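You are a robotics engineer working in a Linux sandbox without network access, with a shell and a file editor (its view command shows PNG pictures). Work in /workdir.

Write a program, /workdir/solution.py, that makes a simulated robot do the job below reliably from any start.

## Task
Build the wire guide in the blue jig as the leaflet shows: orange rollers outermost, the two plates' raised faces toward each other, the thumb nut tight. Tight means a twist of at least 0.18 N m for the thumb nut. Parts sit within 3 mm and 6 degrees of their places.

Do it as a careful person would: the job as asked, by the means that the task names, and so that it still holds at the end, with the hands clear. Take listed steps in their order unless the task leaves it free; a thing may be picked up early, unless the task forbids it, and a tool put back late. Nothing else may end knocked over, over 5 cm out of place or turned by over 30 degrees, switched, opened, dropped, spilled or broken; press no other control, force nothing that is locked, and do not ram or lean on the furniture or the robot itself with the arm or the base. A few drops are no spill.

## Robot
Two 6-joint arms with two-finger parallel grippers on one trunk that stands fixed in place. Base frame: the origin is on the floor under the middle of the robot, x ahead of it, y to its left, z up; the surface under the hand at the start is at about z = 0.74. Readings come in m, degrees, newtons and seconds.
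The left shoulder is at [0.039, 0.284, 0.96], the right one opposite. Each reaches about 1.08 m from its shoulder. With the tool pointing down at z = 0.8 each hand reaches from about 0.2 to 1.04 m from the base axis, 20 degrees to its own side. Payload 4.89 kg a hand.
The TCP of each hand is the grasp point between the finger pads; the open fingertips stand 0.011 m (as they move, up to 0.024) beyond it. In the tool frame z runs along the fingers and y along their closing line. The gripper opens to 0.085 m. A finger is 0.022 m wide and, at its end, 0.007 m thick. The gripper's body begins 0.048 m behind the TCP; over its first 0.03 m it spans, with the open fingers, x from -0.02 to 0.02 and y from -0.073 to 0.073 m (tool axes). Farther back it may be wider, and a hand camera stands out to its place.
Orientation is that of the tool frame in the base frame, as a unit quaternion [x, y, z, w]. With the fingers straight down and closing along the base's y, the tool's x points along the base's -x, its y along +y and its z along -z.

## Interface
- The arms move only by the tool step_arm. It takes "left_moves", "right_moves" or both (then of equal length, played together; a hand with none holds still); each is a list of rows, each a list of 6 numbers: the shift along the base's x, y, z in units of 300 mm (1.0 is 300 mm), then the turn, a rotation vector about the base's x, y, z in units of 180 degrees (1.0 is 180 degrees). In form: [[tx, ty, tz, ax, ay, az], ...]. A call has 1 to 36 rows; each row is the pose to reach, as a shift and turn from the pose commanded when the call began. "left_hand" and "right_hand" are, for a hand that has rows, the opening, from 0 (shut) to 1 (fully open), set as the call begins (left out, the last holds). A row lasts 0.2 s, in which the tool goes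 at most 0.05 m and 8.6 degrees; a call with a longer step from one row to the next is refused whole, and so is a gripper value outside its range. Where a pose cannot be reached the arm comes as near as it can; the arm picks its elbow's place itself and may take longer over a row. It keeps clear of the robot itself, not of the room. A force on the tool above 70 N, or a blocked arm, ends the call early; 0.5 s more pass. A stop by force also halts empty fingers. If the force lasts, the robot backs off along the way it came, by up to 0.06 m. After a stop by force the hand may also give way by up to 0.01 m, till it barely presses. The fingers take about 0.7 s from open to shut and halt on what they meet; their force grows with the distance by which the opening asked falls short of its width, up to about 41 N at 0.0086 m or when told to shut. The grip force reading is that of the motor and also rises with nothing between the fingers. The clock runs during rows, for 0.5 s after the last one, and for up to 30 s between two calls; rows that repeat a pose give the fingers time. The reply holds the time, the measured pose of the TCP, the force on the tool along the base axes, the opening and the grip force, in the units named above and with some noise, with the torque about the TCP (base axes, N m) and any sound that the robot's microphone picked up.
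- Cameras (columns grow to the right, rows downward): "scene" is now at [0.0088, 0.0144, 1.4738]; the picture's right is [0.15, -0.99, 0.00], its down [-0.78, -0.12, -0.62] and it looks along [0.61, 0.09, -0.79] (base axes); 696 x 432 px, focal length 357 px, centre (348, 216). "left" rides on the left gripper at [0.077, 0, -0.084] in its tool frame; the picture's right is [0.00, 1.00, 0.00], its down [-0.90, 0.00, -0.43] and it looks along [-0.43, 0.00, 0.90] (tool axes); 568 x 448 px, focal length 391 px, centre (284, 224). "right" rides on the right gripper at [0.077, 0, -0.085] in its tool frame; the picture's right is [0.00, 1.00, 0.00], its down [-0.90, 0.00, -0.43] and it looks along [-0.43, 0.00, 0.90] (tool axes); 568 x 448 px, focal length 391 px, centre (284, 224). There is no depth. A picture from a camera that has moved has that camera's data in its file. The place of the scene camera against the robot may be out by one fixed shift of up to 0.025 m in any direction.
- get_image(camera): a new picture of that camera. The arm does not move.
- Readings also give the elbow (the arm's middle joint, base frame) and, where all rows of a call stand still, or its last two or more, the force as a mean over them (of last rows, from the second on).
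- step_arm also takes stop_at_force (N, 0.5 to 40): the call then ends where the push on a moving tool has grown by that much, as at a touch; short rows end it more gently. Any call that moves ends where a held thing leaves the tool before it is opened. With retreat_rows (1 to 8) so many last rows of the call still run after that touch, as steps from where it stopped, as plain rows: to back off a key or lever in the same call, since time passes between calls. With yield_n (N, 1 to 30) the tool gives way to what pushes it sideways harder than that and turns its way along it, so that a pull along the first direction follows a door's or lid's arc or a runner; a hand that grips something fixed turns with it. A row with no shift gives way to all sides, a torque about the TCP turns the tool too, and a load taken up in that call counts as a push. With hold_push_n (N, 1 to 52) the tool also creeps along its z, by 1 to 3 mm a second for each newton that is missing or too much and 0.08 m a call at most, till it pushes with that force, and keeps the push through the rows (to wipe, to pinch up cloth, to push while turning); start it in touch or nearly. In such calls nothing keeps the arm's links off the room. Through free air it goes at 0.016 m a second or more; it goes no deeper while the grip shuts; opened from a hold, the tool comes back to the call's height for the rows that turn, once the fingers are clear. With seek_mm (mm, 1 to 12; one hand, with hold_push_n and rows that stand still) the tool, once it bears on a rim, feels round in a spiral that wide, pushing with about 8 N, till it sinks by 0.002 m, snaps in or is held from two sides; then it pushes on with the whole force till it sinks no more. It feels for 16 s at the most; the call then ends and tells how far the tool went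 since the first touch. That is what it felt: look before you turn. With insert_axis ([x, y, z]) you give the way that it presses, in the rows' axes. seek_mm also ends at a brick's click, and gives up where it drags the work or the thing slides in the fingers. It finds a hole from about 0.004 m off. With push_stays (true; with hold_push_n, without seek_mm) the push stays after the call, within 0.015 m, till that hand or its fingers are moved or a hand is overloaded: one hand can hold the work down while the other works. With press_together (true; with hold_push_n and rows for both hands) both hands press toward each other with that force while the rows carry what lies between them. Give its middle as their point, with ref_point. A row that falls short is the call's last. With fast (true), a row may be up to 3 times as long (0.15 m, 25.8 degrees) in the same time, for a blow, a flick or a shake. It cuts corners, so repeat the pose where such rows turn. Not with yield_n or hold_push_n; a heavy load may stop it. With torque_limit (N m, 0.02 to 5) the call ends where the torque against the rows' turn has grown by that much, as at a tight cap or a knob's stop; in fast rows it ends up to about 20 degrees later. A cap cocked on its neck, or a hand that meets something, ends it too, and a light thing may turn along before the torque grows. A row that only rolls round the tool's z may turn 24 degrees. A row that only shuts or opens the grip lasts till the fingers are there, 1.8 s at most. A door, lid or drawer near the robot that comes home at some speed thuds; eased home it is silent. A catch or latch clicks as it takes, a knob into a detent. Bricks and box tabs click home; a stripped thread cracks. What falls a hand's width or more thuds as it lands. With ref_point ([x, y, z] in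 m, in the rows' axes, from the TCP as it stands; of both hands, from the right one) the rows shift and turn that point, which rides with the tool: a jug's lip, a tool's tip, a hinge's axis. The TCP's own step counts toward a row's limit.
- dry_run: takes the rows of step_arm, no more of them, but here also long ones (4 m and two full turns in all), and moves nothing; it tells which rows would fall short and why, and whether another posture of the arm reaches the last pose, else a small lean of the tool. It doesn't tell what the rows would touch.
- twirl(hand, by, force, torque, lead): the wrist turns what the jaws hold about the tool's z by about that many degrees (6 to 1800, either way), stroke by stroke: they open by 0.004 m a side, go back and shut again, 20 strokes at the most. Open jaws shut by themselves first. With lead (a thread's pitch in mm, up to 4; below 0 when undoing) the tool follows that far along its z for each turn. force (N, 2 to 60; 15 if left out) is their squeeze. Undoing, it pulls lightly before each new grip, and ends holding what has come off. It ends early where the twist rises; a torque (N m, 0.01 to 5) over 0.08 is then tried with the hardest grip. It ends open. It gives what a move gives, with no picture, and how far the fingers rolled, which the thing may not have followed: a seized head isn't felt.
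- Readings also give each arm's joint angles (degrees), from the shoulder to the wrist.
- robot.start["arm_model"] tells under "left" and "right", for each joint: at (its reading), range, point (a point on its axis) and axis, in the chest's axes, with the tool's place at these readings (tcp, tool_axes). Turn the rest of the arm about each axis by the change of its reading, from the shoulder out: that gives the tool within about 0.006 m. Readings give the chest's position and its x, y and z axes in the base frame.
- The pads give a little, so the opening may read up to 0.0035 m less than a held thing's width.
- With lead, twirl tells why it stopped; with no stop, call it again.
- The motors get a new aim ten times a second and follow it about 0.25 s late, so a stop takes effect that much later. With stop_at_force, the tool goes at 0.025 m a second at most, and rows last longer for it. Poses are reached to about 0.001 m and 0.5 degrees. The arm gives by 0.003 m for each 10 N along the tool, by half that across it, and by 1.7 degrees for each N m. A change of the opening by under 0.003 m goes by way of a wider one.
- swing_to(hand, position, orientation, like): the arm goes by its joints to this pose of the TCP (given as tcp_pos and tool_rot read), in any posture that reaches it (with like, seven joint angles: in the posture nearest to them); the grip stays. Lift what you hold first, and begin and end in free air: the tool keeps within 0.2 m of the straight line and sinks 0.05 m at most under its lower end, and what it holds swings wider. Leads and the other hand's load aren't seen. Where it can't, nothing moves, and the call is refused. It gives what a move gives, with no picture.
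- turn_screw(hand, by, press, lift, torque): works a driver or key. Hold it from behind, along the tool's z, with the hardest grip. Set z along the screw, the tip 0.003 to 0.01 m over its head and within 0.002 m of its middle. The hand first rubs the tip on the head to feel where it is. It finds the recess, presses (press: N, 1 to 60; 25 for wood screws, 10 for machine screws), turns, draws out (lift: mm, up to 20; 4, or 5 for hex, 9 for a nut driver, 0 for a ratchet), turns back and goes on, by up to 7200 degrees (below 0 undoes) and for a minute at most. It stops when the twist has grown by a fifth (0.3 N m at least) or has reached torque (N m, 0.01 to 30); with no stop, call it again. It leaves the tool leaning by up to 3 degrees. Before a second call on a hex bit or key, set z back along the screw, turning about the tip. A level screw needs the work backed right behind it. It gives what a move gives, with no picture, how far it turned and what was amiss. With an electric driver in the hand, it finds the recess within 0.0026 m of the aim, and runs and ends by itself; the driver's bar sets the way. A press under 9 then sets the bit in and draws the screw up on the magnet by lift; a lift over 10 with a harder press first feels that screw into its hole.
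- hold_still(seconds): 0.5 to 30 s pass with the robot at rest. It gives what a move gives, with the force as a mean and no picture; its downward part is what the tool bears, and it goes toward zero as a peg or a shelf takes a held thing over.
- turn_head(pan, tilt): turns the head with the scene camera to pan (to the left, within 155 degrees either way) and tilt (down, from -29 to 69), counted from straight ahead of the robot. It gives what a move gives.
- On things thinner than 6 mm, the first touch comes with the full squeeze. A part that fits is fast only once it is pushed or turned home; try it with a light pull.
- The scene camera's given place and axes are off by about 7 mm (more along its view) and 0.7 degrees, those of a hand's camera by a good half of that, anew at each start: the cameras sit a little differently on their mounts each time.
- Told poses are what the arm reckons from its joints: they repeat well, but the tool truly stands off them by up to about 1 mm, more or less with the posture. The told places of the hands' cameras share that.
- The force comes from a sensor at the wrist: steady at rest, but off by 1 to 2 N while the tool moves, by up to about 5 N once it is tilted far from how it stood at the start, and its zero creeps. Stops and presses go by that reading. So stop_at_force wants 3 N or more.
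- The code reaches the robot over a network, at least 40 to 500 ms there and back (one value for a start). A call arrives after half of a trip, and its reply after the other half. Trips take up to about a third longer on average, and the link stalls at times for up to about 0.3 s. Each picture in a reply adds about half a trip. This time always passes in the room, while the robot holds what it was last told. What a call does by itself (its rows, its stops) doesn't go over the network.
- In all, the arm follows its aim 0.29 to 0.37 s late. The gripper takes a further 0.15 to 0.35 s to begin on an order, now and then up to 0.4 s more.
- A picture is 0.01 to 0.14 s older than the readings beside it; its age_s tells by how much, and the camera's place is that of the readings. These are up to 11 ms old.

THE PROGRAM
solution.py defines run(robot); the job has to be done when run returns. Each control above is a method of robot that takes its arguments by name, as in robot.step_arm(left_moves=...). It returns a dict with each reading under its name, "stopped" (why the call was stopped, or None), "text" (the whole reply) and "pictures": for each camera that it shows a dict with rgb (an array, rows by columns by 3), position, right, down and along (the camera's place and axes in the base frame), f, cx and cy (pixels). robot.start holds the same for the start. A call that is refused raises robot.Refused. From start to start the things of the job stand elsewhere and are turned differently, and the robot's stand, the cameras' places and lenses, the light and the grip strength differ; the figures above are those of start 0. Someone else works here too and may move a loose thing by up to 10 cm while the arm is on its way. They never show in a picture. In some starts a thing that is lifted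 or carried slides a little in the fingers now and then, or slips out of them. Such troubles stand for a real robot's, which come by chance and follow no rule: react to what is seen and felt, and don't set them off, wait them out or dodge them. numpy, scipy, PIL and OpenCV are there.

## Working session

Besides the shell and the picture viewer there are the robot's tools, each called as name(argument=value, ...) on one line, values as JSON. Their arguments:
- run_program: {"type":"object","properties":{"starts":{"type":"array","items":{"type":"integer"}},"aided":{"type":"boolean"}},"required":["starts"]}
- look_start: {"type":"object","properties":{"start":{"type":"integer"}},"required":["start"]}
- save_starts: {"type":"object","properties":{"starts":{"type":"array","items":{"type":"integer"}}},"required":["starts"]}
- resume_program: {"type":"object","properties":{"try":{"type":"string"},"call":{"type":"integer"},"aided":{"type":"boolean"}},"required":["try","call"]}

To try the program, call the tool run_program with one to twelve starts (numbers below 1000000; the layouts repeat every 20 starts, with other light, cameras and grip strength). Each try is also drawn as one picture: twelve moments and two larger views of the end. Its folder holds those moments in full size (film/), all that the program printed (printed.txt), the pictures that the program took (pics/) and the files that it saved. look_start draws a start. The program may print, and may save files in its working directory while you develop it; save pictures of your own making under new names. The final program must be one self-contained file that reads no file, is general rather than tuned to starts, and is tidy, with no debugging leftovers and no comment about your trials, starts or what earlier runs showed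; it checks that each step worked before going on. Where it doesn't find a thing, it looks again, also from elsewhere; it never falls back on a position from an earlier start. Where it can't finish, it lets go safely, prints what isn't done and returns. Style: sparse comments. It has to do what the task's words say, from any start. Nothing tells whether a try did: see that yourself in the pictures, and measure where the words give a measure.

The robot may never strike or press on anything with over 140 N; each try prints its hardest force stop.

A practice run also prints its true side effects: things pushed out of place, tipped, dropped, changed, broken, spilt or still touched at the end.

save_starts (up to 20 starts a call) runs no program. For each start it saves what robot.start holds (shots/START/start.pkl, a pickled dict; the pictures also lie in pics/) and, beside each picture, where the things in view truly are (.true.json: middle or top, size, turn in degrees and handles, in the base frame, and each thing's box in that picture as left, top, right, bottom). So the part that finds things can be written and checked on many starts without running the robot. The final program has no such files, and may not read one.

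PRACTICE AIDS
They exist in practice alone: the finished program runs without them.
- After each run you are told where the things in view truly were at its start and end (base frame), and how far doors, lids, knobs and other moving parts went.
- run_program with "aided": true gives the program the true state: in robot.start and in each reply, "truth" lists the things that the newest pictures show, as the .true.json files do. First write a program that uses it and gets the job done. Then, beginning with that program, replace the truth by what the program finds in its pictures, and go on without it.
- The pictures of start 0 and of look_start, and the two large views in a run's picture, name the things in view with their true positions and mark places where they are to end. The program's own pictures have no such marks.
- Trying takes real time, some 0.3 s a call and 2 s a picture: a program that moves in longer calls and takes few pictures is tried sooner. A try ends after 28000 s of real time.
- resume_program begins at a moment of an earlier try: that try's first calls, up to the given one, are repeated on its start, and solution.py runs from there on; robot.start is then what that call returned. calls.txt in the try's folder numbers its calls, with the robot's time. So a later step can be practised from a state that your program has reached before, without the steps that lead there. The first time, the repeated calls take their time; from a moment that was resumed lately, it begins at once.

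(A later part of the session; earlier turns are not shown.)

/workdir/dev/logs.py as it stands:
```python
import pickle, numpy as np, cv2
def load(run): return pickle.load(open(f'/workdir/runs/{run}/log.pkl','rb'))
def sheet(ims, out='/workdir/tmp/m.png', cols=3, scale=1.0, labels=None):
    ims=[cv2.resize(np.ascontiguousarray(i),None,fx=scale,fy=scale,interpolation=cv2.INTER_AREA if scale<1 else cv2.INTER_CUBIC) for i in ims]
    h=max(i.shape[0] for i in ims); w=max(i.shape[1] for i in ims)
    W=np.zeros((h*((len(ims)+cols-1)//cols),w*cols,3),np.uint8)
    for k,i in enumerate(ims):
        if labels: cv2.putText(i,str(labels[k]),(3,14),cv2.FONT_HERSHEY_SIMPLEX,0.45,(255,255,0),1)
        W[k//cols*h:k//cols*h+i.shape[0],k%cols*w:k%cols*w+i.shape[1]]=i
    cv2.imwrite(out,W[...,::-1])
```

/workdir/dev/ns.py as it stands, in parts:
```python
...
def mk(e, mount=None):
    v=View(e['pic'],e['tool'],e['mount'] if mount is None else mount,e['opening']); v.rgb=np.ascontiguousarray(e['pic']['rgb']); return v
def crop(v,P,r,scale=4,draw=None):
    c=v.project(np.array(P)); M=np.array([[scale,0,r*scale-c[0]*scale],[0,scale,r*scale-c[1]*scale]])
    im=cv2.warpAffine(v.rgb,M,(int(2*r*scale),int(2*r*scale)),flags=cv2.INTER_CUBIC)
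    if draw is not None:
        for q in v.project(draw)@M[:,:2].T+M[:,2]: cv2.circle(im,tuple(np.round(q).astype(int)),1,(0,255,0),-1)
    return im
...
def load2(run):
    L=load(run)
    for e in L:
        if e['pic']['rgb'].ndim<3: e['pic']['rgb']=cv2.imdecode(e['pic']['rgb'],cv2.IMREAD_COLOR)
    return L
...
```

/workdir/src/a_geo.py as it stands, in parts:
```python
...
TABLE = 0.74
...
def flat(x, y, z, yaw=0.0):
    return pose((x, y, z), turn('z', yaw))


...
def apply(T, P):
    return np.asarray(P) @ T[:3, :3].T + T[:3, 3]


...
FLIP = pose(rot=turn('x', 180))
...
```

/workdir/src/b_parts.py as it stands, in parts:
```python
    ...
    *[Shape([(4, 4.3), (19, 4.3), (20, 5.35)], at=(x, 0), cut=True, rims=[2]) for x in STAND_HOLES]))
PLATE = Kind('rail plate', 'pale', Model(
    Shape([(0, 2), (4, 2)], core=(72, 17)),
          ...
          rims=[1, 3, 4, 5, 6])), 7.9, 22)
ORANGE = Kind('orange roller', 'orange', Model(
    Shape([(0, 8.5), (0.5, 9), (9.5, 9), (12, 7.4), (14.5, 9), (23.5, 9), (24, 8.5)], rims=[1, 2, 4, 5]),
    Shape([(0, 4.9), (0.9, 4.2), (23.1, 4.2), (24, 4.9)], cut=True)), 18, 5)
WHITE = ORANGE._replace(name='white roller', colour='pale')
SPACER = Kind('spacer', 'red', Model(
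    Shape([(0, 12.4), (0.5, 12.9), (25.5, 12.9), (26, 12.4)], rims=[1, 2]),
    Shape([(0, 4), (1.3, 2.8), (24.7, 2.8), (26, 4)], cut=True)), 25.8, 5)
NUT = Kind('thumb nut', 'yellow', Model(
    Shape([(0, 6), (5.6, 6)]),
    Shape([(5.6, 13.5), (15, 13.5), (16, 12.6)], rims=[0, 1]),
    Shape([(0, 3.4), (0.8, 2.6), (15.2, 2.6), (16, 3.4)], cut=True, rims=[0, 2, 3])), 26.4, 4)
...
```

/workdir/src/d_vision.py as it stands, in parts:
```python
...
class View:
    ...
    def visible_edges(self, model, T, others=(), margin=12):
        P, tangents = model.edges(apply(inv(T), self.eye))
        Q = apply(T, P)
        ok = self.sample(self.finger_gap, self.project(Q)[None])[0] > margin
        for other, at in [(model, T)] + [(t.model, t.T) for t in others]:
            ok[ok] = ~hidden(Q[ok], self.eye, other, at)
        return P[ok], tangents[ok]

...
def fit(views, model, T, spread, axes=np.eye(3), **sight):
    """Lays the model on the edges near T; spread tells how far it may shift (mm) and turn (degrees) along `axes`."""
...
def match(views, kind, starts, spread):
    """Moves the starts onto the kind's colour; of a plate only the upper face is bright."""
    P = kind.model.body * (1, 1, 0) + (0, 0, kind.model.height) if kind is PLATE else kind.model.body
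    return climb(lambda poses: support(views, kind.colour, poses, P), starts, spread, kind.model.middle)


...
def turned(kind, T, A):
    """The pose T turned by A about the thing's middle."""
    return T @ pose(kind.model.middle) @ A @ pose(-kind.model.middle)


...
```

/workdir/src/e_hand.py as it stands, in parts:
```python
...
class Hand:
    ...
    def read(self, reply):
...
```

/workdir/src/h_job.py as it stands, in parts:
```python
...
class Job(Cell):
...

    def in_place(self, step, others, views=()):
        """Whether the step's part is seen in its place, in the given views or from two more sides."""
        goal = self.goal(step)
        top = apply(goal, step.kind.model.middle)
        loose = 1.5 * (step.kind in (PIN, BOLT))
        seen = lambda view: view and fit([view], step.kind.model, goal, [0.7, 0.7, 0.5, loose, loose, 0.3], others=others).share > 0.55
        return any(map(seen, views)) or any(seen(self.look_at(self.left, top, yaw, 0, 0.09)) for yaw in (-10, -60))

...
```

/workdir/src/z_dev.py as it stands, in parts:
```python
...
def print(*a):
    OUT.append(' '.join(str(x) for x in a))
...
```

```bash
cd /workdir; cat > dev/brief.sh <<'E'
#!/bin/bash
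# brief.sh RUN starts... : print the log without the routine lines
r=$1; shift
for s in "$@"; do echo "== $s"; python3 - /workdir/runs/${r}_start$s/out.txt <<'P'
import sys,re
L=open(sys.argv[1]).read().split('\n'); out=[]; hot=0
for l in L:
    routine=re.match(r'\s+(place #\d+ True|pick left True|hold #\d+ same|insert|in_place #\d+ .* True|cal )',l)
    if not routine: hot=1
    if l.startswith('  in_place') and l.endswith('True'):
        if hot: out.append(l)
        hot=0; continue
    if hot: out.append(l.replace("'rail plate'","P").replace("'orange roller'","O").replace("'white roller'","W").replace("'spacer'","S").replace("'thumb nut'","N").replace('; the commanded pose is now the measured one',''))
print('\n'.join(x[:210] for x in out if x))
P
done
E
chmod +x dev/brief.sh; dev/brief.sh 012 1 2 3 4 6 7
```

```text
== 1
  survey #11 False [-80, -40, 0, 40, 80, P, 'rail plate? [0.573 0.282 0.746]', O, O, S, N, W, W]
  place #12 True bolt [ 0.735 -0.077  0.783] tilt 0/0 err [-0.4 -0.2  0.3]
  pick left True yaw -80 lean 0 slack 14 width 4.3
  hold #13 same bolt [0.66  0.12  0.799] tilt 0/0 err [-0.8  0.4  0.3]
  insert bolt: short -0.9 side [ 0.5 -0.2] t=71 real=89
  in_place #14 bolt True
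  examine #18 rail plate [0.573 0.282 0.746] rail plate [0.573 0.283 0.746] tilt 0/0 err [-0.3 -0.6  0. ]
  place #19 True rail plate [0.573 0.283 0.746] tilt 0/0 err [-0.2 -0.6  0.1]
  pick left True yaw -78 lean -0 slack 14 width 31.2
  DROP lower plate 0.51 [0.612 0.177 0.836] 16
Looking again: dropped on purpose.
  survey #26 False [-40, 0, 40, 80, P, P, O, O, S, N, W, W]
  place #27 True rail plate [0.598 0.227 0.746] tilt 0/0 err [-0.3 -0.1  0.1]
  pick left True yaw 11 lean 0 slack 14 width 30.7
  hold #28 same rail plate [0.659 0.08  0.832] tilt 0/1 err [ 0.4 -0.2 -0.3]
  insert lower plate: short 0.6 side [ 0.5 -0.3] t=168 real=235
  in_place #29 lower plate True
  place #42 False orange roller [0.781 0.181 0.752] tilt 0/0 err [23.9 59.3  0. ]
  pick left False yaw -45 lean 0 slack 14 width 31.6
  examine #50 orange roller [0.781 0.181 0.752] orange roller [0.756 0.122 0.752] tilt 180/0 err [-0.6  0.2  0. ]
  place #51 True orange roller [0.756 0.122 0.752] tilt 0/0 err [-0.6  0.5 -0. ]
  pick left True yaw -43 lean -0 slack 14 width 17.3
  hold #52 same orange roller [0.66  0.024 0.83 ] tilt 0/0 err [-0.2 -0.6  0.4]
  insert roller 4: short 0.0 side [-0.1  0.5] t=330 real=441
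  in_place #53 roller 4 True
  DROP roller 2 0.17 [ 0.524 -0.095  0.836] 46
Looking again: dropped on purpose.
Looking again: the left arm fell short.
Looking again: the left arm fell short.
Looking again: the left arm fell short.
Looking again: the left arm fell short.
Stopped: the left arm fell short. Not done: roller 2, roller 1, spacer, upper plate, thumb nut.
The hands could not be taken clear: the left arm fell short.
== 2
  survey #11 False [-80, -40, 0, 40, 80, P, P, O, O, S, N, W, W]
  place #12 True bolt [ 0.775 -0.028  0.783] tilt 0/0 err [ 0.6 -0.1  0.5]
  pick left True yaw -5 lean 0 slack 14 width 4.5
  hold #13 same bolt [0.71  0.221 0.799] tilt 0/0 err [0.6 0.4 0.2]
  insert bolt: short -0.2 side [0.3 0.2] t=57 real=75
  in_place #14 bolt True
  DROP pin 1 0.79 [0.717 0.125 0.84 ] 45
Looking again: dropped on purpose.
  survey #34 False [P, O, O, S, N, W, W]
  in_place #36 pin 1 False
  examine #44 axle pin [0.717 0.125 0.755] axle pin [0.821 0.102 0.744] tilt 90/90 err [ 0.3  0.3 -0.1]
  place #45 True axle pin [0.821 0.102 0.744] tilt 90/90 err [0.3 0.2 0.1]
  pick left True yaw -82 lean 28 slack 14 width 8.0
  set down left at [ 0.758 -0.087  0.832] yaw -124 lean -62
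Looking again: the left arm fell short.
Looking again: the left arm fell short.
Looking again: the left arm fell short.
Looking again: the left arm fell short.
Stopped: the left arm fell short. Not done: pin 1, roller 4, roller 3, roller 2, roller 1, spacer, upper plate, thumb nut.
The hands could not be taken clear: the left arm fell short.
== 3
  survey #11 False [-80, -40, 0, 40, 80, P, P, O, O, S, N, W, W]
  place #12 True bolt [0.696 0.086 0.784] tilt 0/0 err [ 0.3 -0.5  0.6]
  pick left True yaw -85 lean 0 slack 14 width 4.3
  hold #13 same bolt [0.61  0.27  0.799] tilt 0/1 err [0.1 0.2 0.4]
  insert bolt: short 0.1 side [1.2 0.2] t=70 real=75
  in_place #14 bolt True
  DROP lower plate 0.03 [0.454 0.175 0.839] 14
Looking again: dropped on purpose.
  survey #22 False [-40, 0, 40, 80, P, P, O, O, S, N, W, W]
  place #23 True rail plate [0.451 0.175 0.746] tilt 0/0 err [-0.2  0.2  0.4]
  pick left True yaw -8 lean 0 slack 14 width 30.7
  hold #24 same rail plate [0.61  0.229 0.831] tilt 0/1 err [ 0.2 -0.5  0.6]
  insert lower plate: short 0.4 side [0.1 0.3] t=140 real=158
  in_place #25 lower plate True
  DROP roller 4 0.97 [0.609 0.181 0.847] 38
Looking again: dropped on purpose.
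  survey #45 False [P, O, S, N, W, W]
  in_place #47 roller 4 False
  examine #51 orange roller [0.609 0.181 0.755] orange roller [0.61  0.196 0.78 ] tilt 180/0 err [-0.1 -0.2 -0.3]
  place #52 True orange roller [0.61  0.196 0.78 ] tilt 0/0 err [-0.2 -0.1 -0.4]
  pick left True yaw -65 lean 0 slack 14 width 18.0
  hold #53 same orange roller [0.61  0.175 0.83 ] tilt 0/0 err [ 0.3  0.8 -0.8]
  insert roller 4: short -0.9 side [ 0.3 -0.3] t=337 real=425
  in_place #54 roller 4 True
  set down left at [ 0.597 -0.011  0.821] yaw 20 lean 12
  place #59 True white roller [ 0.601 -0.009  0.752] tilt 0/0 err [-0.2  0.7  0.1]
  pick left True yaw -46 lean -0 slack 14 width 17.5
  hold #60 same white roller [0.61  0.219 0.83 ] tilt 0/0 err [ 0.6 -0.4  0. ]
  insert roller 2: short 0.1 side [ 0.2 -0.4] t=411 real=517
  in_place #61 roller 2 True
  DROP thumb nut 0.4 [0.654 0.215 0.858] 48
Looking again: dropped on purpose.
  survey #78 False [N]
  place #79 False thumb nut [0.722 0.243 0.748] tilt 0/180 err [-0.1 -0.7  0. ]
  pick left False yaw -48 lean 0 slack 14 width 40.8
  examine #83 thumb nut [0.722 0.243 0.748] thumb nut [0.723 0.243 0.748] tilt 180/180 err [ 0.7 -0.5  0. ]
  place #84 False thumb nut [0.723 0.243 0.748] tilt 180/180 err [ 0.7 -0.5  0. ]
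  pick left False yaw -60 lean 28 slack 14 width 40.8
  examine #88 thumb nut [0.723 0.243 0.748] thumb nut [0.723 0.244 0.748] tilt 0/180 err [0.6 0.1 0. ]
  place #89 False thumb nut [0.723 0.244 0.748] tilt 0/180 err [0.6 0.1 0. ]
  pick left False yaw -44 lean -0 slack 14 width 40.4
  examine #93 thumb nut [0.723 0.244 0.748] thumb nut [0.722 0.244 0.748] tilt 0/180 err [ 0.4 -0.2  0. ]
  place #94 True thumb nut [0.721 0.245 0.748] tilt 0/180 err [-0.8  1.1 -0.2]
  pick left True yaw -47 lean -0 slack 14 width 25.6
  hold #95 SLID [0.  0.  2.5] thumb nut [0.61  0.27  0.831] tilt 0/180 err [-0.1  2.1 -3.1]
  insert thumb nut: short -7.1 side [-0.2 -0. ] t=614 real=744
The wire guide is built and the thumb nut is tight.
== 4
  survey #11 False [-80, -40, 0, 40, 80, P, P, O, O, S, N, W, W]
  place #12 True bolt [ 0.762 -0.015  0.783] tilt 0/0 err [-0.3 -0.3  0.5]
  pick left True yaw -89 lean 0 slack 14 width 4.3
  hold #13 same bolt [0.76  0.221 0.799] tilt 0/0 err [ 0.2 -0.3 -0. ]
  hold #14 same bolt [0.761 0.22  0.787] tilt 0/0 err [ 0.2  0.1 -0.6]
    > stopped in row 2 (left hand): it sank and bears again, or is held from two sides ['the left tool went since the first touch: [-0.0016, -0.0005, -0.0061]']
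  insert bolt: short -0.1 side [-0.8 -0.1] t=74 real=91
  in_place #15 bolt True
  DROP roller 2 0.87 [0.769 0.192 0.844] 47
Looking again: dropped on purpose.
  survey #44 False [P, O, S, N, 'white roller? [0.856 0.22  0.752]']
  examine #48 white roller [0.856 0.22  0.752] white roller [0.859 0.22  0.749] tilt 90/90 err [-0.5  0.3  0. ]
  place #49 True white roller [0.858 0.22  0.749] tilt 90/90 err [-0.6 -0.1  0.1]
  pick left True yaw 43 lean 0 slack 14 width 17.9
  set down left at [0.63  0.2   0.816] yaw 120 lean -0
  examine #53 white roller [0.63  0.2   0.749] white roller [0.629 0.2   0.749] tilt 90/90 err [ 0.1 -0.5 -0. ]
  place #54 True white roller [0.629 0.201 0.749] tilt 90/90 err [ 0.3 -0.2  0.2]
  pick left True yaw -60 lean 28 slack 14 width 17.9
  set down left at [0.632 0.181 0.814] yaw -81 lean -62
  place #55 True white roller [0.63  0.2   0.752] tilt 0
  pick left True yaw -42 lean 0 slack 14 width 17.9
  hold #56 same white roller [0.76  0.168 0.83 ] tilt 0/180 err [ 0.  -0.  -0.2]
  insert roller 2: short -0.1 side [ 0.5 -0. ] t=394 real=518
  in_place #57 roller 2 True
  DROP spacer 0.72 [0.726 0.2   0.853] 47
Looking again: dropped on purpose.
  survey #68 False [P, S, N]
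  place #69 True spacer [0.675 0.15  0.753] tilt 0/0 err [-0.5 -0.   0.3]
  pick left True yaw -48 lean 0 slack 14 width 25.4
  hold #70 same spacer [0.761 0.221 0.838] tilt 0/0 err [-0.1 -0.3  0.3]
  insert spacer: short 0.5 side [ 0.6 -0.1] t=488 real=620
  in_place #71 spacer True
The wire guide is built and the thumb nut is tight.
== 6
  survey #11 False [-80, -40, 0, 40, 80, P, P, O, O, S, N, W, W]
  place #12 True bolt [0.774 0.083 0.784] tilt 0/0 err [1.  0.8 0.6]
  pick left True yaw -29 lean 0 slack 14 width 4.3
  hold #13 SLID [ 0.1 -0.1 18.1] bolt [0.661 0.221 0.781] tilt 0/0 err [0.6 0.5 0.5]
  insert bolt: short 0.1 side [1.5 0.2] t=58 real=76
  in_place #14 bolt True
  DROP lower plate 0.18 [0.56  0.23  0.841] 16
Looking again: dropped on purpose.
  survey #22 False [-40, 0, 40, 80, P, P, O, O, S, N, W, W]
  place #23 True rail plate [0.561 0.233 0.746] tilt 0/0 err [ 0.5  0.2 -0. ]
  pick left True yaw -88 lean 0 slack 14 width 31.3
  hold #24 same rail plate [0.66  0.18  0.831] tilt 0/1 err [0.2 0.  0.7]
  insert lower plate: short -0.0 side [ 0.2 -0.1] t=122 real=162
  in_place #25 lower plate True
  DROP pin 4 0.93 [0.666 0.137 0.825] 58
Looking again: dropped on purpose.
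  survey #33 False [0, 40, 80, P, O, O, S, N, W, W]
  in_place #35 pin 4 False
  examine #43 axle pin [0.666 0.137 0.755] axle pin [0.768 0.167 0.744] tilt 90/90 err [ 1.2  0.8 -0.1]
  place #44 True axle pin [0.768 0.167 0.744] tilt 90/90 err [ 1.1  0.6 -0. ]
  pick left True yaw -89 lean 0 slack 14 width 7.6
  set down left at [0.659 0.38  0.814] yaw -40 lean 0
  examine #48 axle pin [0.66  0.38  0.744] axle pin [0.66  0.38  0.744] tilt 90/90 err [ 0.8  0.  -0.1]
  place #49 True axle pin [0.66  0.38  0.744] tilt 90/90 err [ 1.  -0.2 -0.2]
  pick left True yaw -40 lean 28 slack 14 width 7.6
  set down left at [0.761 0.07  0.831] yaw 72 lean -62
  place #50 True axle pin [0.754 0.048 0.769] tilt 0/180 err [0.4 0.2 0.4]
  pick left True yaw -47 lean 0 slack 14 width 7.6
  hold #51 same axle pin [0.661 0.126 0.805] tilt 0/180 err [ 1.1 -0.1  0.5]
  insert pin 4: short 0.1 side [0.6 0.4] t=269 real=361
  in_place #52 pin 4 True
  DROP roller 2 0.13 [0.457 0.154 0.853] 59
Looking again: dropped on purpose.
  survey #75 False [P, O, S, N, 'white roller? [0.432 0.174 0.752]']
  examine #79 white roller [0.432 0.174 0.752] white roller [0.441 0.17  0.749] tilt 90/90 err [ 1.1 -0.3 -0. ]
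  place #80 True white roller [0.441 0.17  0.749] tilt 90/90 err [0.8 0.  0. ]
  pick left True yaw -26 lean 28 slack 14 width 18.0
  set down left at [0.465 0.181 0.814] yaw 37 lean -62
  place #81 True white roller [0.45  0.171 0.752] tilt 0/0 err [ 0.4  0.6 -0. ]
  pick left True yaw -45 lean 0 slack 14 width 17.6
  hold #82 same white roller [0.661 0.168 0.83 ] tilt 0/0 err [ 0.7 -0.1  0.7]
  insert roller 2: short -0.0 side [0.2 0.5] t=478 real=612
  in_place #83 roller 2 True
The wire guide is built and the thumb nut is tight.
== 7
  survey #11 False [-80, -40, 0, 40, 80, P, P, O, O, S, N, W, W]
  place #12 True bolt [0.68  0.065 0.784] tilt 0/0 err [-0.2 -0.1  0.8]
  pick left True yaw -0 lean 0 slack 14 width 4.4
  hold #13 same bolt [0.61  0.27  0.799] tilt 0/0 err [-0.1 -0.6  0.8]
  insert bolt: short -2.6 side [ 0.6 -0.1] t=59 real=72
  in_place #14 bolt True
Looking again: the hand has no room at the place of the lower plate.
  set down left at [0.42  0.231 0.819] yaw -120 lean 0
  survey #22 False [-40, 0, 40, 80, P, P, O, O, S, N, W, W]
  place #23 True rail plate [0.42  0.23  0.746] tilt 0/0 err [-0.1 -0.5  0.1]
  pick left True yaw -120 lean 0 slack 14 width 30.8
Looking again: the hand has no room at the place of the lower plate.
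  set down left at [0.42  0.23  0.818] yaw -120 lean 0
  survey #39 True [-40, 0, 40, 80, P, P, O, O, S, N, W, W]
  place #40 True rail plate [0.421 0.23  0.746] tilt 0/0 err [ 0.6 -0.1  0.1]
  pick left True yaw -120 lean 0 slack 14 width 31.2
Looking again: the hand has no room at the place of the lower plate.
  set down left at [0.42  0.231 0.818] yaw -120 lean 0
  survey #56 True [-40, 0, 40, 80, P, P, O, O, S, N, W, W]
  place #57 True rail plate [0.419 0.23  0.746] tilt 0/0 err [0.4 0.1 0.1]
  pick left True yaw -121 lean 0 slack 14 width 30.8
Looking again: the hand has no room at the place of the lower plate.
  set down left at [0.42  0.23  0.819] yaw -120 lean -0
  survey #73 True [-40, 0, 40, 80, P, P, O, O, S, N, W, W]
  place #74 True rail plate [0.42  0.23  0.746] tilt 0/0 err [ 0.4 -0.3  0.2]
  pick left True yaw -120 lean 0 slack 14 width 30.8
Looking again: the hand has no room at the place of the lower plate.
  set down left at [0.42  0.23  0.818] yaw -120 lean -0
  survey #90 True [-40, 0, 40, 80, P, P, O, O, S, N, W, W]
  place #91 True rail plate [0.42  0.23  0.746] tilt 0/0 err [ 0.2 -0.1  0.1]
  pick left True yaw -120 lean 0 slack 14 width 31.2
Stopped: the hand has no room at the place of the lower plate. Not done: lower plate, pin 4, pin 3, pin 2, pin 1, roller 4, roller 3, roller 2, roller 1, spacer, upper plate, thumb nut.
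  set down left at [0.42  0.23  0.819] yaw -120 lean 0
```

```bash
cd /workdir; dev/brief.sh 012 8 9 11 12 13 17
```

```text
== 8
  survey #11 False [-80, -40, 0, 40, 80, P, P, O, O, S, N, W, W]
  place #12 True bolt [0.776 0.081 0.784] tilt 0/0 err [ 0.1 -0.3  0.5]
  pick left True yaw -0 lean 0 slack 14 width 4.6
  hold #13 same bolt [0.711 0.27  0.799] tilt 0/0 err [0.6 0.3 0. ]
  hold #14 same bolt [0.71  0.27  0.786] tilt 1/1 err [ 0.4  0.4 -1.4]
    > None ['the left tool went since the first touch: [-0.0015, 0.0007, -0.0017]']
  insert bolt: short -2.6 side [-0.8  0.3] t=95 real=114
  in_place #15 bolt True
  DROP lower plate 0.02 [0.556 0.233 0.834] 16
Looking again: dropped on purpose.
  survey #23 False [-40, 0, 40, 80, P, P, O, O, S, N, W, W]
  place #24 True rail plate [0.552 0.235 0.746] tilt 0/0 err [ 0.7 -0.1 -0.4]
  pick left True yaw -43 lean 0 slack 14 width 31.2
  hold #25 same rail plate [0.71  0.23  0.831] tilt 0/0 err [0.3 0.3 0.1]
  insert lower plate: short -0.3 side [ 0.1 -0. ] t=173 real=226
  in_place #26 lower plate True
  DROP roller 4 0.83 [0.711 0.168 0.837] 33
Looking again: dropped on purpose.
  survey #48 False [P, O, 'orange roller? [0.736 0.06  0.752]', S, N, W, W]
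  examine #52 orange roller [0.736 0.06  0.752] orange roller [0.744 0.056 0.749] tilt 90/90 err [-0.3 -0.1 -0. ]
Stopped: neither hand can get at the orange roller. Not done: roller 4, roller 3, roller 2, roller 1, spacer, upper plate, thumb nut.
== 9
  survey #11 False [-80, -40, 0, 40, 80, P, P, O, O, S, 'thumb nut? [0.685 0.099 0.748]', W, W]
  place #12 True bolt [0.838 0.036 0.783] tilt 0/0 err [0.  0.7 0.3]
  pick left True yaw -89 lean 0 slack 14 width 4.3
  hold #13 same bolt [0.76 0.27 0.8 ] tilt 0/1 err [-0.   0.4  0.5]
  insert bolt: short -0.2 side [1.1 0.3] t=68 real=78
  in_place #14 bolt True
Looking again: no plate lies with the right face up.
  survey #21 False [-40, 0, 40, 80, P, P, O, O, S, N, W, W]
  place #22 False rail plate [0.549 0.309 0.746] tilt 0/0 err [31.  75.4  0. ]
  pick left False yaw -71 lean 0 slack 14 width 45.2
  examine #30 rail plate [0.549 0.309 0.746] rail plate [0.518 0.234 0.746] tilt 0/0 err [-0.1 -0.4  0. ]
  place #31 True rail plate [0.518 0.234 0.746] tilt 0/0 err [-0.1 -0.5  0.1]
  pick left True yaw -70 lean -0 slack 14 width 30.7
  hold #32 same rail plate [0.761 0.23  0.831] tilt 0/1 err [0.5 0.1 0. ]
  insert lower plate: short 0.1 side [ 0.2 -0.2] t=160 real=216
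  in_place #33 lower plate True
  DROP roller 4 0.12 [0.671 0.157 0.845] 60
    > None ['heard: thud']
Looking again: dropped on purpose.
Looking again: the left arm fell short.
Looking again: the left arm fell short.
Looking again: the left arm fell short.
Looking again: the left arm fell short.
Stopped: the left arm fell short. Not done: roller 4, roller 3, roller 2, roller 1, spacer, upper plate, thumb nut.
The hands could not be taken clear: the left arm fell short.
== 11
  survey #11 False [-80, -40, 0, 40, 80, P, P, O, O, S, N, W, W]
  place #12 True bolt [0.615 0.03  0.783] tilt 0/0 err [0.1 0.9 0.5]
  pick left True yaw -77 lean 0 slack 14 width 4.3
  hold #13 same bolt [0.609 0.221 0.799] tilt 0/1 err [-0.3 -0.4 -0.1]
  insert bolt: short -3.0 side [0.5 0.4] t=70 real=76
  in_place #14 bolt True
Looking again: no plate lies with the right face up.
  survey #21 False [-40, 0, 40, 80, P, P, O, 'orange roller? [0.676 0.176 0.752]', S, N, W, W]
Looking again: no plate lies with the right face up.
  survey #37 True [-40, 0, 40, 80, P, P, O, O, 'spacer? [ 0.722 -0.075  0.753]', N, W, 'white roller? [0.518 0.084 0.752]']
  place #38 True rail plate [0.52  0.351 0.746] tilt 0/0 err [-0.4  0.6 -0. ]
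  pick left True yaw -129 lean 0 slack 14 width 31.3
  hold #39 same rail plate [0.609 0.18  0.831] tilt 0/0 err [ 0.  -0.1  0.6]
  insert lower plate: short 0.1 side [0.7 0.5] t=189 real=233
  in_place #40 lower plate True
  DROP roller 4 0.16 [0.652 0.173 0.845] 46
Looking again: dropped on purpose.
  survey #60 False [P, O, 'orange roller? [0.741 0.063 0.752]', S, N, W, W]
  examine #64 orange roller [0.741 0.063 0.752] orange roller [0.744 0.063 0.749] tilt 90/90 err [-0.1  0.3 -0. ]
  place #65 True orange roller [0.743 0.062 0.749] tilt 90/90 err [-0.6 -0.9 -0.2]
  pick left True yaw 50 lean 28 slack 14 width 18.1
  set down left at [0.698 0.038 0.814] yaw 68 lean -62
  place #66 True orange roller [0.69  0.021 0.752] tilt 0/0 err [-0.6  0.2 -0.1]
  pick left True yaw -48 lean 0 slack 14 width 17.5
  hold #67 same orange roller [0.61  0.126 0.83 ] tilt 0/0 err [ 0.7  0.6 -0.3]
  insert roller 4: short -0.5 side [0.1 0. ] t=402 real=497
  in_place #68 roller 4 True
  DROP roller 2 0.2 [0.516 0.003 0.839] 53
Looking again: dropped on purpose.
  survey #79 False [P, O, S, N, 'white roller? [ 0.612 -0.125  0.752]']
  examine #83 white roller [ 0.612 -0.125  0.752] white roller [ 0.616 -0.132  0.749] tilt 90/90 err [ 0.2  0.8 -0. ]
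Stopped: neither hand can get at the white roller. Not done: roller 2, roller 1, spacer, upper plate, thumb nut.
== 12
  survey #11 False [-80, -40, 0, 40, 80, P, P, O, O, S, N, W, W]
  place #12 True bolt [ 0.643 -0.008  0.783] tilt 0/0 err [-1.5 -0.4  0.2]
  pick left True yaw -1 lean 0 slack 14 width 4.5
  DROP bolt 0.63 [0.604 0.106 0.815] 33
Looking again: dropped on purpose.
  survey #19 False [-40, 0, 40, 80, P, P, O, O, S, N, W, W]
  in_place #21 bolt False
  examine #29 bolt [0.604 0.106 0.755] None
  examine #37 bolt [0.644 0.105 0.769] None
Looking again: a bolt is missing.
Looking again: the axle stand is not in sight.
Looking again: the axle stand is not in sight.
Looking again: the axle stand is not in sight.
Stopped: the axle stand is not in sight. Not done: bolt, lower plate, pin 4, pin 3, pin 2, pin 1, roller 4, roller 3, roller 2, roller 1, spacer, upper plate, thumb nut.
== 13
  survey #11 False [-80, -40, 0, 40, 80, P, P, O, O, S, N, W, 'white roller? [0.376 0.216 0.752]']
  place #12 True bolt [0.61  0.079 0.784] tilt 0/0 err [-0.2  0.4  0.9]
  pick left True yaw -2 lean 0 slack 14 width 4.5
  hold #13 same bolt [0.61  0.271 0.8  ] tilt 0/0 err [-0.1 -0.4  0.6]
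  insert bolt: short -0.1 side [ 0.5 -0.2] t=63 real=71
  in_place #14 bolt True
  hold #17 SLID [-0.8  0.  -0.3] rail plate [0.611 0.23  0.815] tilt 6/6 err [-0.3  3.3  0.6]
    > None ['the left tool went since the first touch: [0.0002, -0.0016, -0.0001]']
  hold #18 same rail plate [0.611 0.228 0.827] tilt 5/6 err [-0.1  4.2  0.2]
  hold #19 same rail plate [0.611 0.23  0.818] tilt 0/1 err [0.8 3.4 0.2]
    > None ['the left tool went since the first touch: [-0.0005, -0.0026, 0.0]']
  hold #20 same rail plate [0.609 0.228 0.828] tilt 1/0 err [-0.2  3.6  0.3]
  hold #21 same rail plate [0.611 0.23  0.818] tilt 1/2 err [-0.1  4.   0. ]
    > None ['the left tool went since the first touch: [0.0001, -0.0031, -0.0001]']
Looking again: the lower plate does not go in.
  set down left at [0.42  0.082 0.819] yaw 100 lean -5
  survey #28 False [-40, 0, 40, 80, P, P, O, O, S, N, W, W]
  place #29 True rail plate [0.421 0.076 0.746] tilt 0/0 err [-0.2 -0.2  0. ]
  pick left True yaw -81 lean 0 slack 14 width 31.4
  hold #30 same rail plate [0.61  0.229 0.831] tilt 0/0 err [-0.4  0.2 -0.2]
  insert lower plate: short -0.2 side [ 0.2 -0.1] t=213 real=334
  in_place #31 lower plate True
  DROP pin 4 0.98 [0.611 0.188 0.825] 47
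Looking again: dropped on purpose.
Looking again: the axle stand is not in sight.
  survey #54 True [0, 40, 80, P, O, O, S, N, W, W]
  in_place #56 pin 4 False
Looking again: a axle pin is missing.
  survey #72 True [0, 40, 80, P, O, 'orange roller? [ 0.682 -0.071  0.752]', S, N, W, W]
  in_place #74 pin 4 False
Looking again: a axle pin is missing.
  survey #90 True [0, 40, 80, P, O, O, S, N, W, W]
  in_place #92 pin 4 False
Looking again: a axle pin is missing.
  survey #108 True [0, 40, 80, P, O, O, S, N, W, W]
  in_place #110 pin 4 False
Stopped: a axle pin is missing. Not done: pin 4, pin 3, pin 2, pin 1, roller 4, roller 3, roller 2, roller 1, spacer, upper plate, thumb nut.
== 17
  survey #11 False [-80, -40, 0, 40, 80, P, P, O, O, 'spacer? [0.607 0.156 0.753]', N, W, W]
  place #12 True bolt [ 0.731 -0.071  0.783] tilt 0/0 err [-0.1  0.   0.3]
  pick left True yaw -1 lean 0 slack 14 width 4.3
  hold #13 same bolt [0.76 0.12 0.8 ] tilt 0/1 err [ 0.   0.1 -0.1]
  insert bolt: short -0.1 side [0.6 0.3] t=59 real=77
  in_place #14 bolt True
  set down left at [ 0.627 -0.128  0.82 ] yaw -40 lean 12
  place #31 True orange roller [ 0.631 -0.13   0.752] tilt 0/0 err [-0.5 -0.2  0. ]
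  pick left True yaw -46 lean 0 slack 14 width 17.5
  hold #32 same orange roller [0.76  0.025 0.83 ] tilt 0/0 err [ 0.4 -0.   0.3]
  insert roller 4: short -0.2 side [ 0.1 -0.1] t=212 real=292
  in_place #33 roller 4 True
  set down left at [0.628 0.052 0.82 ] yaw -39 lean 12
  place #35 True white roller [0.63  0.05  0.752] tilt 0/0 err [ 0.2 -0.9  0. ]
  pick left True yaw -45 lean 0 slack 14 width 17.3
  DROP roller 3 0.41 [0.681 0.057 0.85 ] 36
    > None ['heard: thud']
Looking again: dropped on purpose.
Looking again: the left arm fell short.
Looking again: the left arm fell short.
  survey #51 True [P, O, 'spacer? [0.606 0.155 0.753]', N, W, 'white roller? [0.668 0.201 0.752]']
  examine #55 white roller [0.668 0.201 0.752] white roller [0.67  0.192 0.749] tilt 90/90 err [ 0.1 -0.  -0. ]
  place #56 True white roller [0.67  0.192 0.749] tilt 90/90 err [-0.1  0.3  0. ]
  pick left True yaw -89 lean 28 slack 14 width 18.1
  set down left at [0.564 0.242 0.814] yaw -107 lean -62
  place #57 True white roller [0.571 0.26  0.752] tilt 0/180 err [ 0.7 -0.3  0.1]
  pick left True yaw -47 lean -0 slack 14 width 17.5
  hold #58 same white roller [0.76  0.046 0.831] tilt 0/179 err [ 0.2 -0.4 -0.1]
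  insert roller 3: short -0.2 side [-0.1  0.3] t=359 real=476
  in_place #59 roller 3 True
  pick right True yaw 45 lean 0 slack 14 width 17.5
  set down right at [ 0.629 -0.131  0.819] yaw 40 lean 0
  place #65 True white roller [ 0.63  -0.13   0.752] tilt 0/0 err [-0.1  0.1 -0.1]
  pick right True yaw 46 lean 0 slack 14 width 17.3
  set down right at [ 0.629 -0.131  0.819] yaw 40 lean 0
  place #66 True white roller [ 0.629 -0.13   0.752] tilt 0/0 err [-0.6 -0.4  0. ]
  pick right True yaw 46 lean 0 slack 14 width 17.5
  set down right at [ 0.629 -0.131  0.819] yaw 40 lean -0
  place #67 True white roller [ 0.63  -0.13   0.752] tilt 0/0 err [-0.4 -0.3 -0.1]
  pick right True yaw 46 lean -0 slack 14 width 18.1
  set down right at [ 0.63 -0.13  0.82] yaw 40 lean 0
  place #68 True white roller [ 0.629 -0.13   0.752] tilt 0/0 err [-0.6 -0.1 -0. ]
  pick right True yaw 46 lean 0 slack 14 width 18.1
  set down right at [ 0.63  -0.13   0.818] yaw 40 lean -0
  place #69 True white roller [ 0.63  -0.13   0.752] tilt 0/0 err [ 0.  -0.1 -0.1]
  pick right True yaw 46 lean 0 slack 14 width 17.5
  set down right at [ 0.63  -0.129  0.819] yaw 40 lean 0
  place #70 True white roller [ 0.63  -0.13   0.752] tilt 0/0 err [-0.5 -0.7 -0.1]
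  pick right True yaw 46 lean 0 slack 14 width 17.3
  set down right at [ 0.63  -0.13   0.819] yaw 40 lean 0
  place #71 True white roller [ 0.631 -0.129  0.752] tilt 0/0 err [-0.1 -0.2 -0.1]
  pick right True yaw 46 lean -0 slack 14 width 17.3
  set down right at [ 0.629 -0.131  0.819] yaw 40 lean 0
  place #72 True white roller [ 0.63  -0.13   0.752] tilt 0/0 err [-0.2  0.1 -0.1]
  pick right True yaw 46 lean 0 slack 14 width 17.5
  set down right at [ 0.63  -0.13   0.818] yaw 40 lean -0
  place #73 True white roller [ 0.63  -0.13   0.752] tilt 0/0 err [0.1 0.4 0. ]
  pick right True yaw 46 lean -0 slack 14 width 18.1
  set down right at [ 0.63  -0.13   0.818] yaw 40 lean -0
  place #74 True white roller [ 0.63  -0.13   0.752] tilt 0/0 err [-0.2 -0.1 -0. ]
  pick right True yaw 46 lean -0 slack 14 width 18.1
  set down right at [ 0.629 -0.13   0.819] yaw 40 lean 0
  place #75 True white roller [ 0.63  -0.129  0.752] tilt 0/0 err [-0.1 -0.4 -0. ]
  pick right True yaw 46 lean 0 slack 14 width 17.5
  set down right at [ 0.63  -0.13   0.819] yaw 40 lean 0
  place #76 True white roller [ 0.63  -0.129  0.752] tilt 0/0 err [-0.9 -0.4  0.1]
  pick right True yaw 46 lean 0 slack 14 width 17.3
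  set down right at [ 0.63  -0.13   0.819] yaw 40 lean -0
  place #77 True white roller [ 0.63  -0.13   0.752] tilt 0/0 err [-0.6 -0.4  0. ]
  pick right True yaw 46 lean -0 slack 14 width 17.3
  set down right at [ 0.629 -0.13   0.818] yaw 40 lean 0
  place #78 True white roller [ 0.63  -0.13   0.752] tilt 0/0 err [-0.2 -0.8  0. ]
  pick right True yaw 46 lean 0 slack 14 width 17.5
  set down right at [ 0.63  -0.13   0.819] yaw 40 lean -0
  place #79 True white roller [ 0.631 -0.13   0.752] tilt 0/0 err [-0.5 -0.7  0. ]
  pick right True yaw 46 lean -0 slack 14 width 18.1
  set down right at [ 0.629 -0.13   0.819] yaw 40 lean -0
  place #80 True white roller [ 0.63  -0.131  0.752] tilt 0/0 err [-0.2 -0.6  0.1]
  pick right True yaw 46 lean -0 slack 14 width 18.1
  set down right at [ 0.63  -0.13   0.818] yaw 40 lean -0
  place #81 True white roller [ 0.63  -0.13   0.752] tilt 0/0 err [-0.   0.1 -0. ]
  pick right True yaw 46 lean -0 slack 14 width 17.5
  set down right at [ 0.631 -0.129  0.82 ] yaw 40 lean -0
  place #82 True white roller [ 0.63  -0.13   0.752] tilt 0/0 err [ 0.1  0.3 -0.1]
  pick right True yaw 46 lean -0 slack 14 width 17.3
  set down right at [ 0.63  -0.13   0.818] yaw 40 lean -0
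  place #83 True white roller [ 0.63  -0.13   0.752] tilt 0/0 err [-0.4  0.1 -0. ]
  pick right True yaw 46 lean 0 slack 14 width 17.3
  set down right at [ 0.63  -0.13   0.819] yaw 40 lean 0
  place #84 True white roller [ 0.63  -0.13   0.752] tilt 0/0 err [-0.6 -0.8 -0.1]
  pick right True yaw 46 lean 0 slack 14 width 17.5
  set down right at [ 0.63  -0.129  0.819] yaw 40 lean 0
  place #85 True white roller [ 0.629 -0.129  0.752] tilt 1/0 err [-0.5 -0.4 -0. ]
  pick right True yaw 46 lean 0 slack 14 width 18.1
  set down right at [ 0.63  -0.13   0.819] yaw 40 lean -0
  place #86 True white roller [ 0.63  -0.13   0.752] tilt 2/0 err [-0.3 -0.3  0.1]
  pick right True yaw 46 lean -0 slack 14 width 18.1
  set down right at [ 0.63  -0.13   0.819] yaw 40 lean -0
  place #87 True white roller [ 0.63  -0.13   0.752] tilt 3/0 err [ 0.2  0.  -0.1]
  pick right True yaw 46 lean 0 slack 14 width 17.5
  set down right at [ 0.63  -0.13   0.819] yaw 40 lean 0
  place #88 True white roller [ 0.63  -0.13   0.752] tilt 7/0 err [-0.1 -0.2 -0.2]
  pick right True yaw 46 lean 0 slack 14 width 17.3
  set down right at [ 0.63  -0.13   0.818] yaw 40 lean -0
  place #89 True white roller [ 0.632 -0.129  0.751] tilt 13/0 err [ 1.6  0.1 -0.6]
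  pick right True yaw 48 lean -0 slack 14 width 17.3
  set down right at [ 0.63  -0.13   0.817] yaw 60 lean -0
  place #90 False white roller [ 0.63  -0.13   0.751] tilt 26/0 err [ 0.6  0.7 -1.1]
  pick right False yaw 11 lean 0 slack 14 width 32.4
  examine #92 white roller [ 0.63  -0.13   0.751] white roller [ 0.629 -0.131  0.752] tilt 0/0 err [-0.2 -0.5  0. ]
  place #93 True white roller [ 0.629 -0.132  0.752] tilt 0/0 err [-0.1 -0.9 -0.1]
  pick left True yaw -43 lean 0 slack 14 width 17.5
  hold #94 same white roller [0.76  0.068 0.83 ] tilt 0/0 err [ 0.3 -0.7 -0.3]
  insert roller 2: short -0.2 side [-0.2 -0.2] t=958 real=1565
  in_place #95 roller 2 True
  set down left at [ 0.626 -0.127  0.821] yaw -40 lean 24
  place #97 True orange roller [ 0.631 -0.13   0.752] tilt 0/0 err [ 0.1 -0.2 -0. ]
  pick left True yaw -46 lean 0 slack 14 width 17.5
  hold #98 same orange roller [0.76  0.088 0.831] tilt 0/1 err [ 0.2 -0.2 -0.4]
  insert roller 1: short -0.3 side [-0.3 -0.3] t=999 real=1616
  in_place #99 roller 1 True
  examine #103 spacer [0.606 0.155 0.753] spacer [0.606 0.155 0.753] tilt 0/0 err [-0.2 -0.1  0. ]
  place #104 True spacer [0.606 0.155 0.753] tilt 0/0 err [-0.2  0.2  0.2]
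  pick left True yaw -48 lean 0 slack 14 width 24.8
  hold #105 same spacer [0.759 0.12  0.838] tilt 0/0 err [ 0.3 -0.5  1.3]
  hold #106 same spacer [0.76  0.12  0.783] tilt 0/0 err [-0.3 -0.5  1.7]
    > stopped in row 2 (left hand): it sank and bears again, or is held from two sides ['the left tool went since the first touch: [0.0028, 0.0015, 0.0003]']
  insert spacer: short 2.0 side [2.3 0.7] t=1044 real=1732
  in_place #107 spacer True
  DROP upper plate 0.89 [0.754 0.114 0.842] 165
Looking again: dropped on purpose.
  survey #115 False [P, N]
  place #116 True rail plate [0.67  0.113 0.746] tilt 180/180 err [ 0.5  0.3 -0.1]
  pick left True yaw -90 lean 0 slack 14 width 38.1
  hold #117 SLID [-0.1  0.   2.8] rail plate [0.76  0.08  0.828] tilt 179/180 err [-0.3 -0.4 -1. ]
  insert upper plate: short -1.1 side [ 0.2 -0.8] t=1103 real=1836
  in_place #118 upper plate True
The wire guide is built and the thumb nut is tight.
```

```bash
cd /workdir; for s in 1 2 9; do echo == $s; tail -n 14 runs/012_start$s/calls.txt | cut -c1-260; done; echo; grep -n dry_run runs/012_start7/calls.txt | tail -3 | cut -c1-400
```

```text
== 1
223 367.2 s step_arm
224 369.1 s step_arm
225 370.9 s step_arm
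226 371.2 s dry_run
227 371.5 s dry_run
228 374.2 s step_arm
229 376.2 s step_arm
230 378.3 s step_arm
231 379.7 s step_arm
232 380.8 s step_arm
233 381.9 s step_arm
234 382.9 s step_arm
235 384.1 s step_arm
236 385.2 s step_arm
== 2
179 245.2 s dry_run
180 245.2 s dry_run
181 245.3 s dry_run
182 245.3 s dry_run
183 245.4 s dry_run
184 245.4 s dry_run
185 245.5 s dry_run
186 245.5 s dry_run
187 247.3 s step_arm
188 248.8 s step_arm
189 249.7 s step_arm
190 250.6 s step_arm
191 251.5 s step_arm
192 252.4 s step_arm
== 9
167 268.4 s step_arm
168 270.5 s step_arm
169 272.3 s step_arm
170 272.6 s dry_run
171 272.8 s dry_run
172 275.9 s step_arm
173 277.7 s step_arm
174 279.8 s step_arm
175 281.2 s step_arm
176 282.2 s step_arm
177 283.3 s step_arm
178 284.4 s step_arm
179 285.5 s step_arm
180 286.6 s step_arm

262:262 418.0 s dry_run
269:269 429.1 s dry_run
270:270 429.2 s dry_run
```

View /workdir/runs/012_start1/film.png

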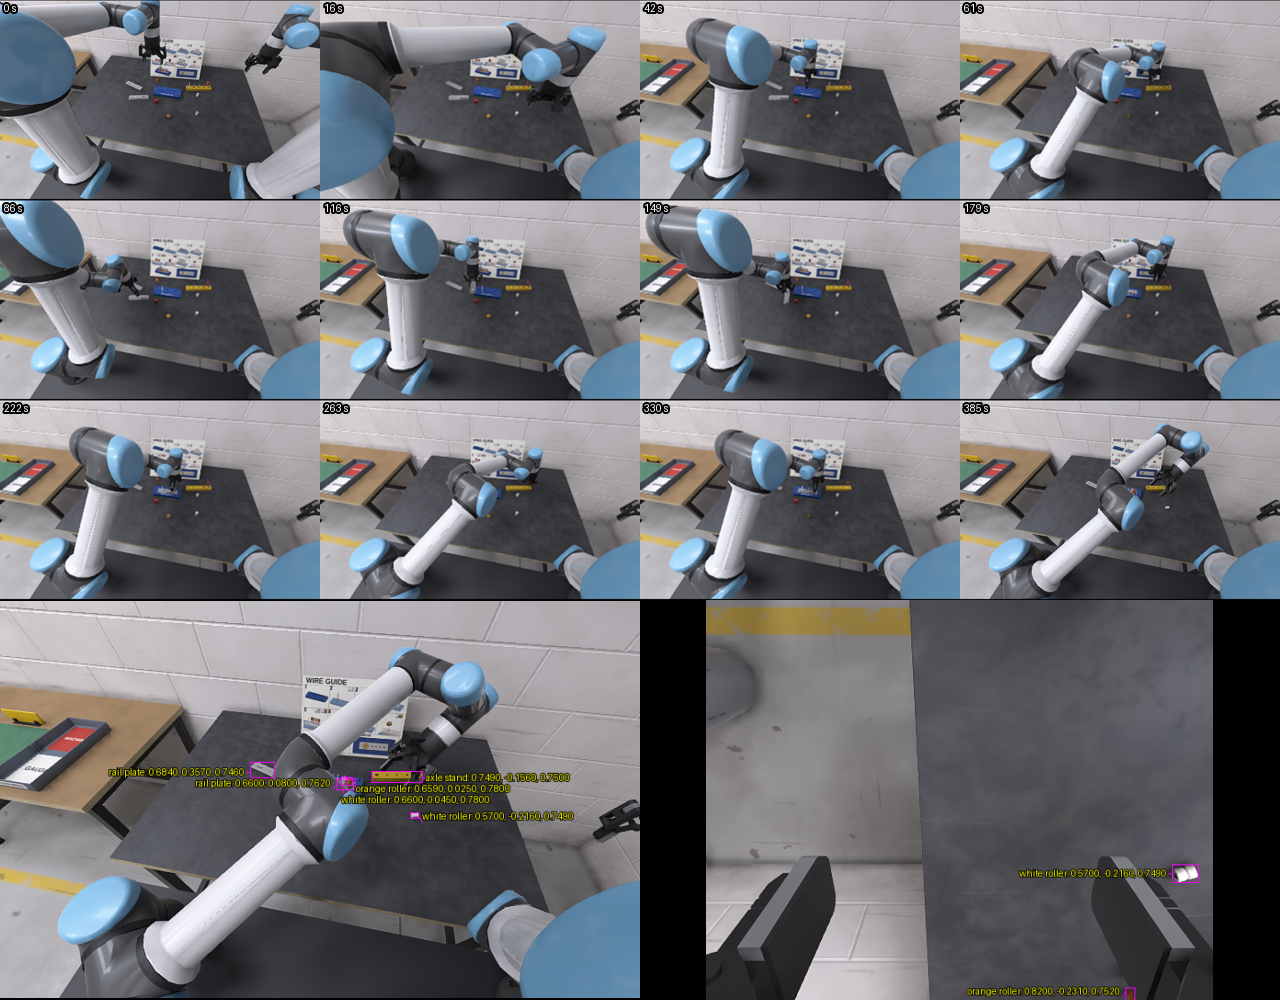

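```bash
cd /workdir; cat > dev/t8.py <<'E'
exec(open('/workdir/dev/ns.py').read())
L=load2('012_start3')
ims=[]
c=np.array([0.7222,0.2437,0.748])
for e in L[79:83]+[L[78],L[83],L[88],L[93]]:
    v=mk(e)
    up=flat(c[0],c[1],TABLE); dn=turned(NUT,up,FLIP)
    fs=[fit([v],NUT.model,T,[3,3,0.2,0,0,0]) for T in (up,dn)]
    print(e['tag'],[(round(f.share,2),round(f.merit,1)) for f in fs])
    ims+=[crop(v,c,50,3),crop(v,c,50,3,apply(fs[1].T,v.visible_edges(NUT.model,fs[1].T)[0]))]
sheet(ims,cols=4)
E
python3 dev/t8.py
```

```text
examine [(np.float64(0.6), np.float64(16.3)), (np.float64(0.56), np.float64(20.7))]
examine [(np.float64(0.73), np.float64(27.4)), (np.float64(0.52), np.float64(19.7))]
examine [(np.float64(0.73), np.float64(28.6)), (np.float64(0.44), np.float64(8.1))]
examine [(np.float64(0.45), np.float64(11.3)), (np.float64(0.56), np.float64(32.7))]
pick [(np.float64(0.41), np.float64(2.5)), (np.float64(0.57), np.float64(30.1))]
pick [(np.float64(0.5), np.float64(4.3)), (np.float64(0.46), np.float64(13.5))]
pick [(np.float64(0.43), np.float64(6.9)), (np.float64(0.58), np.float64(27.9))]
pick [(np.float64(0.56), np.float64(10.0)), (np.float64(0.6), np.float64(30.4))]
```

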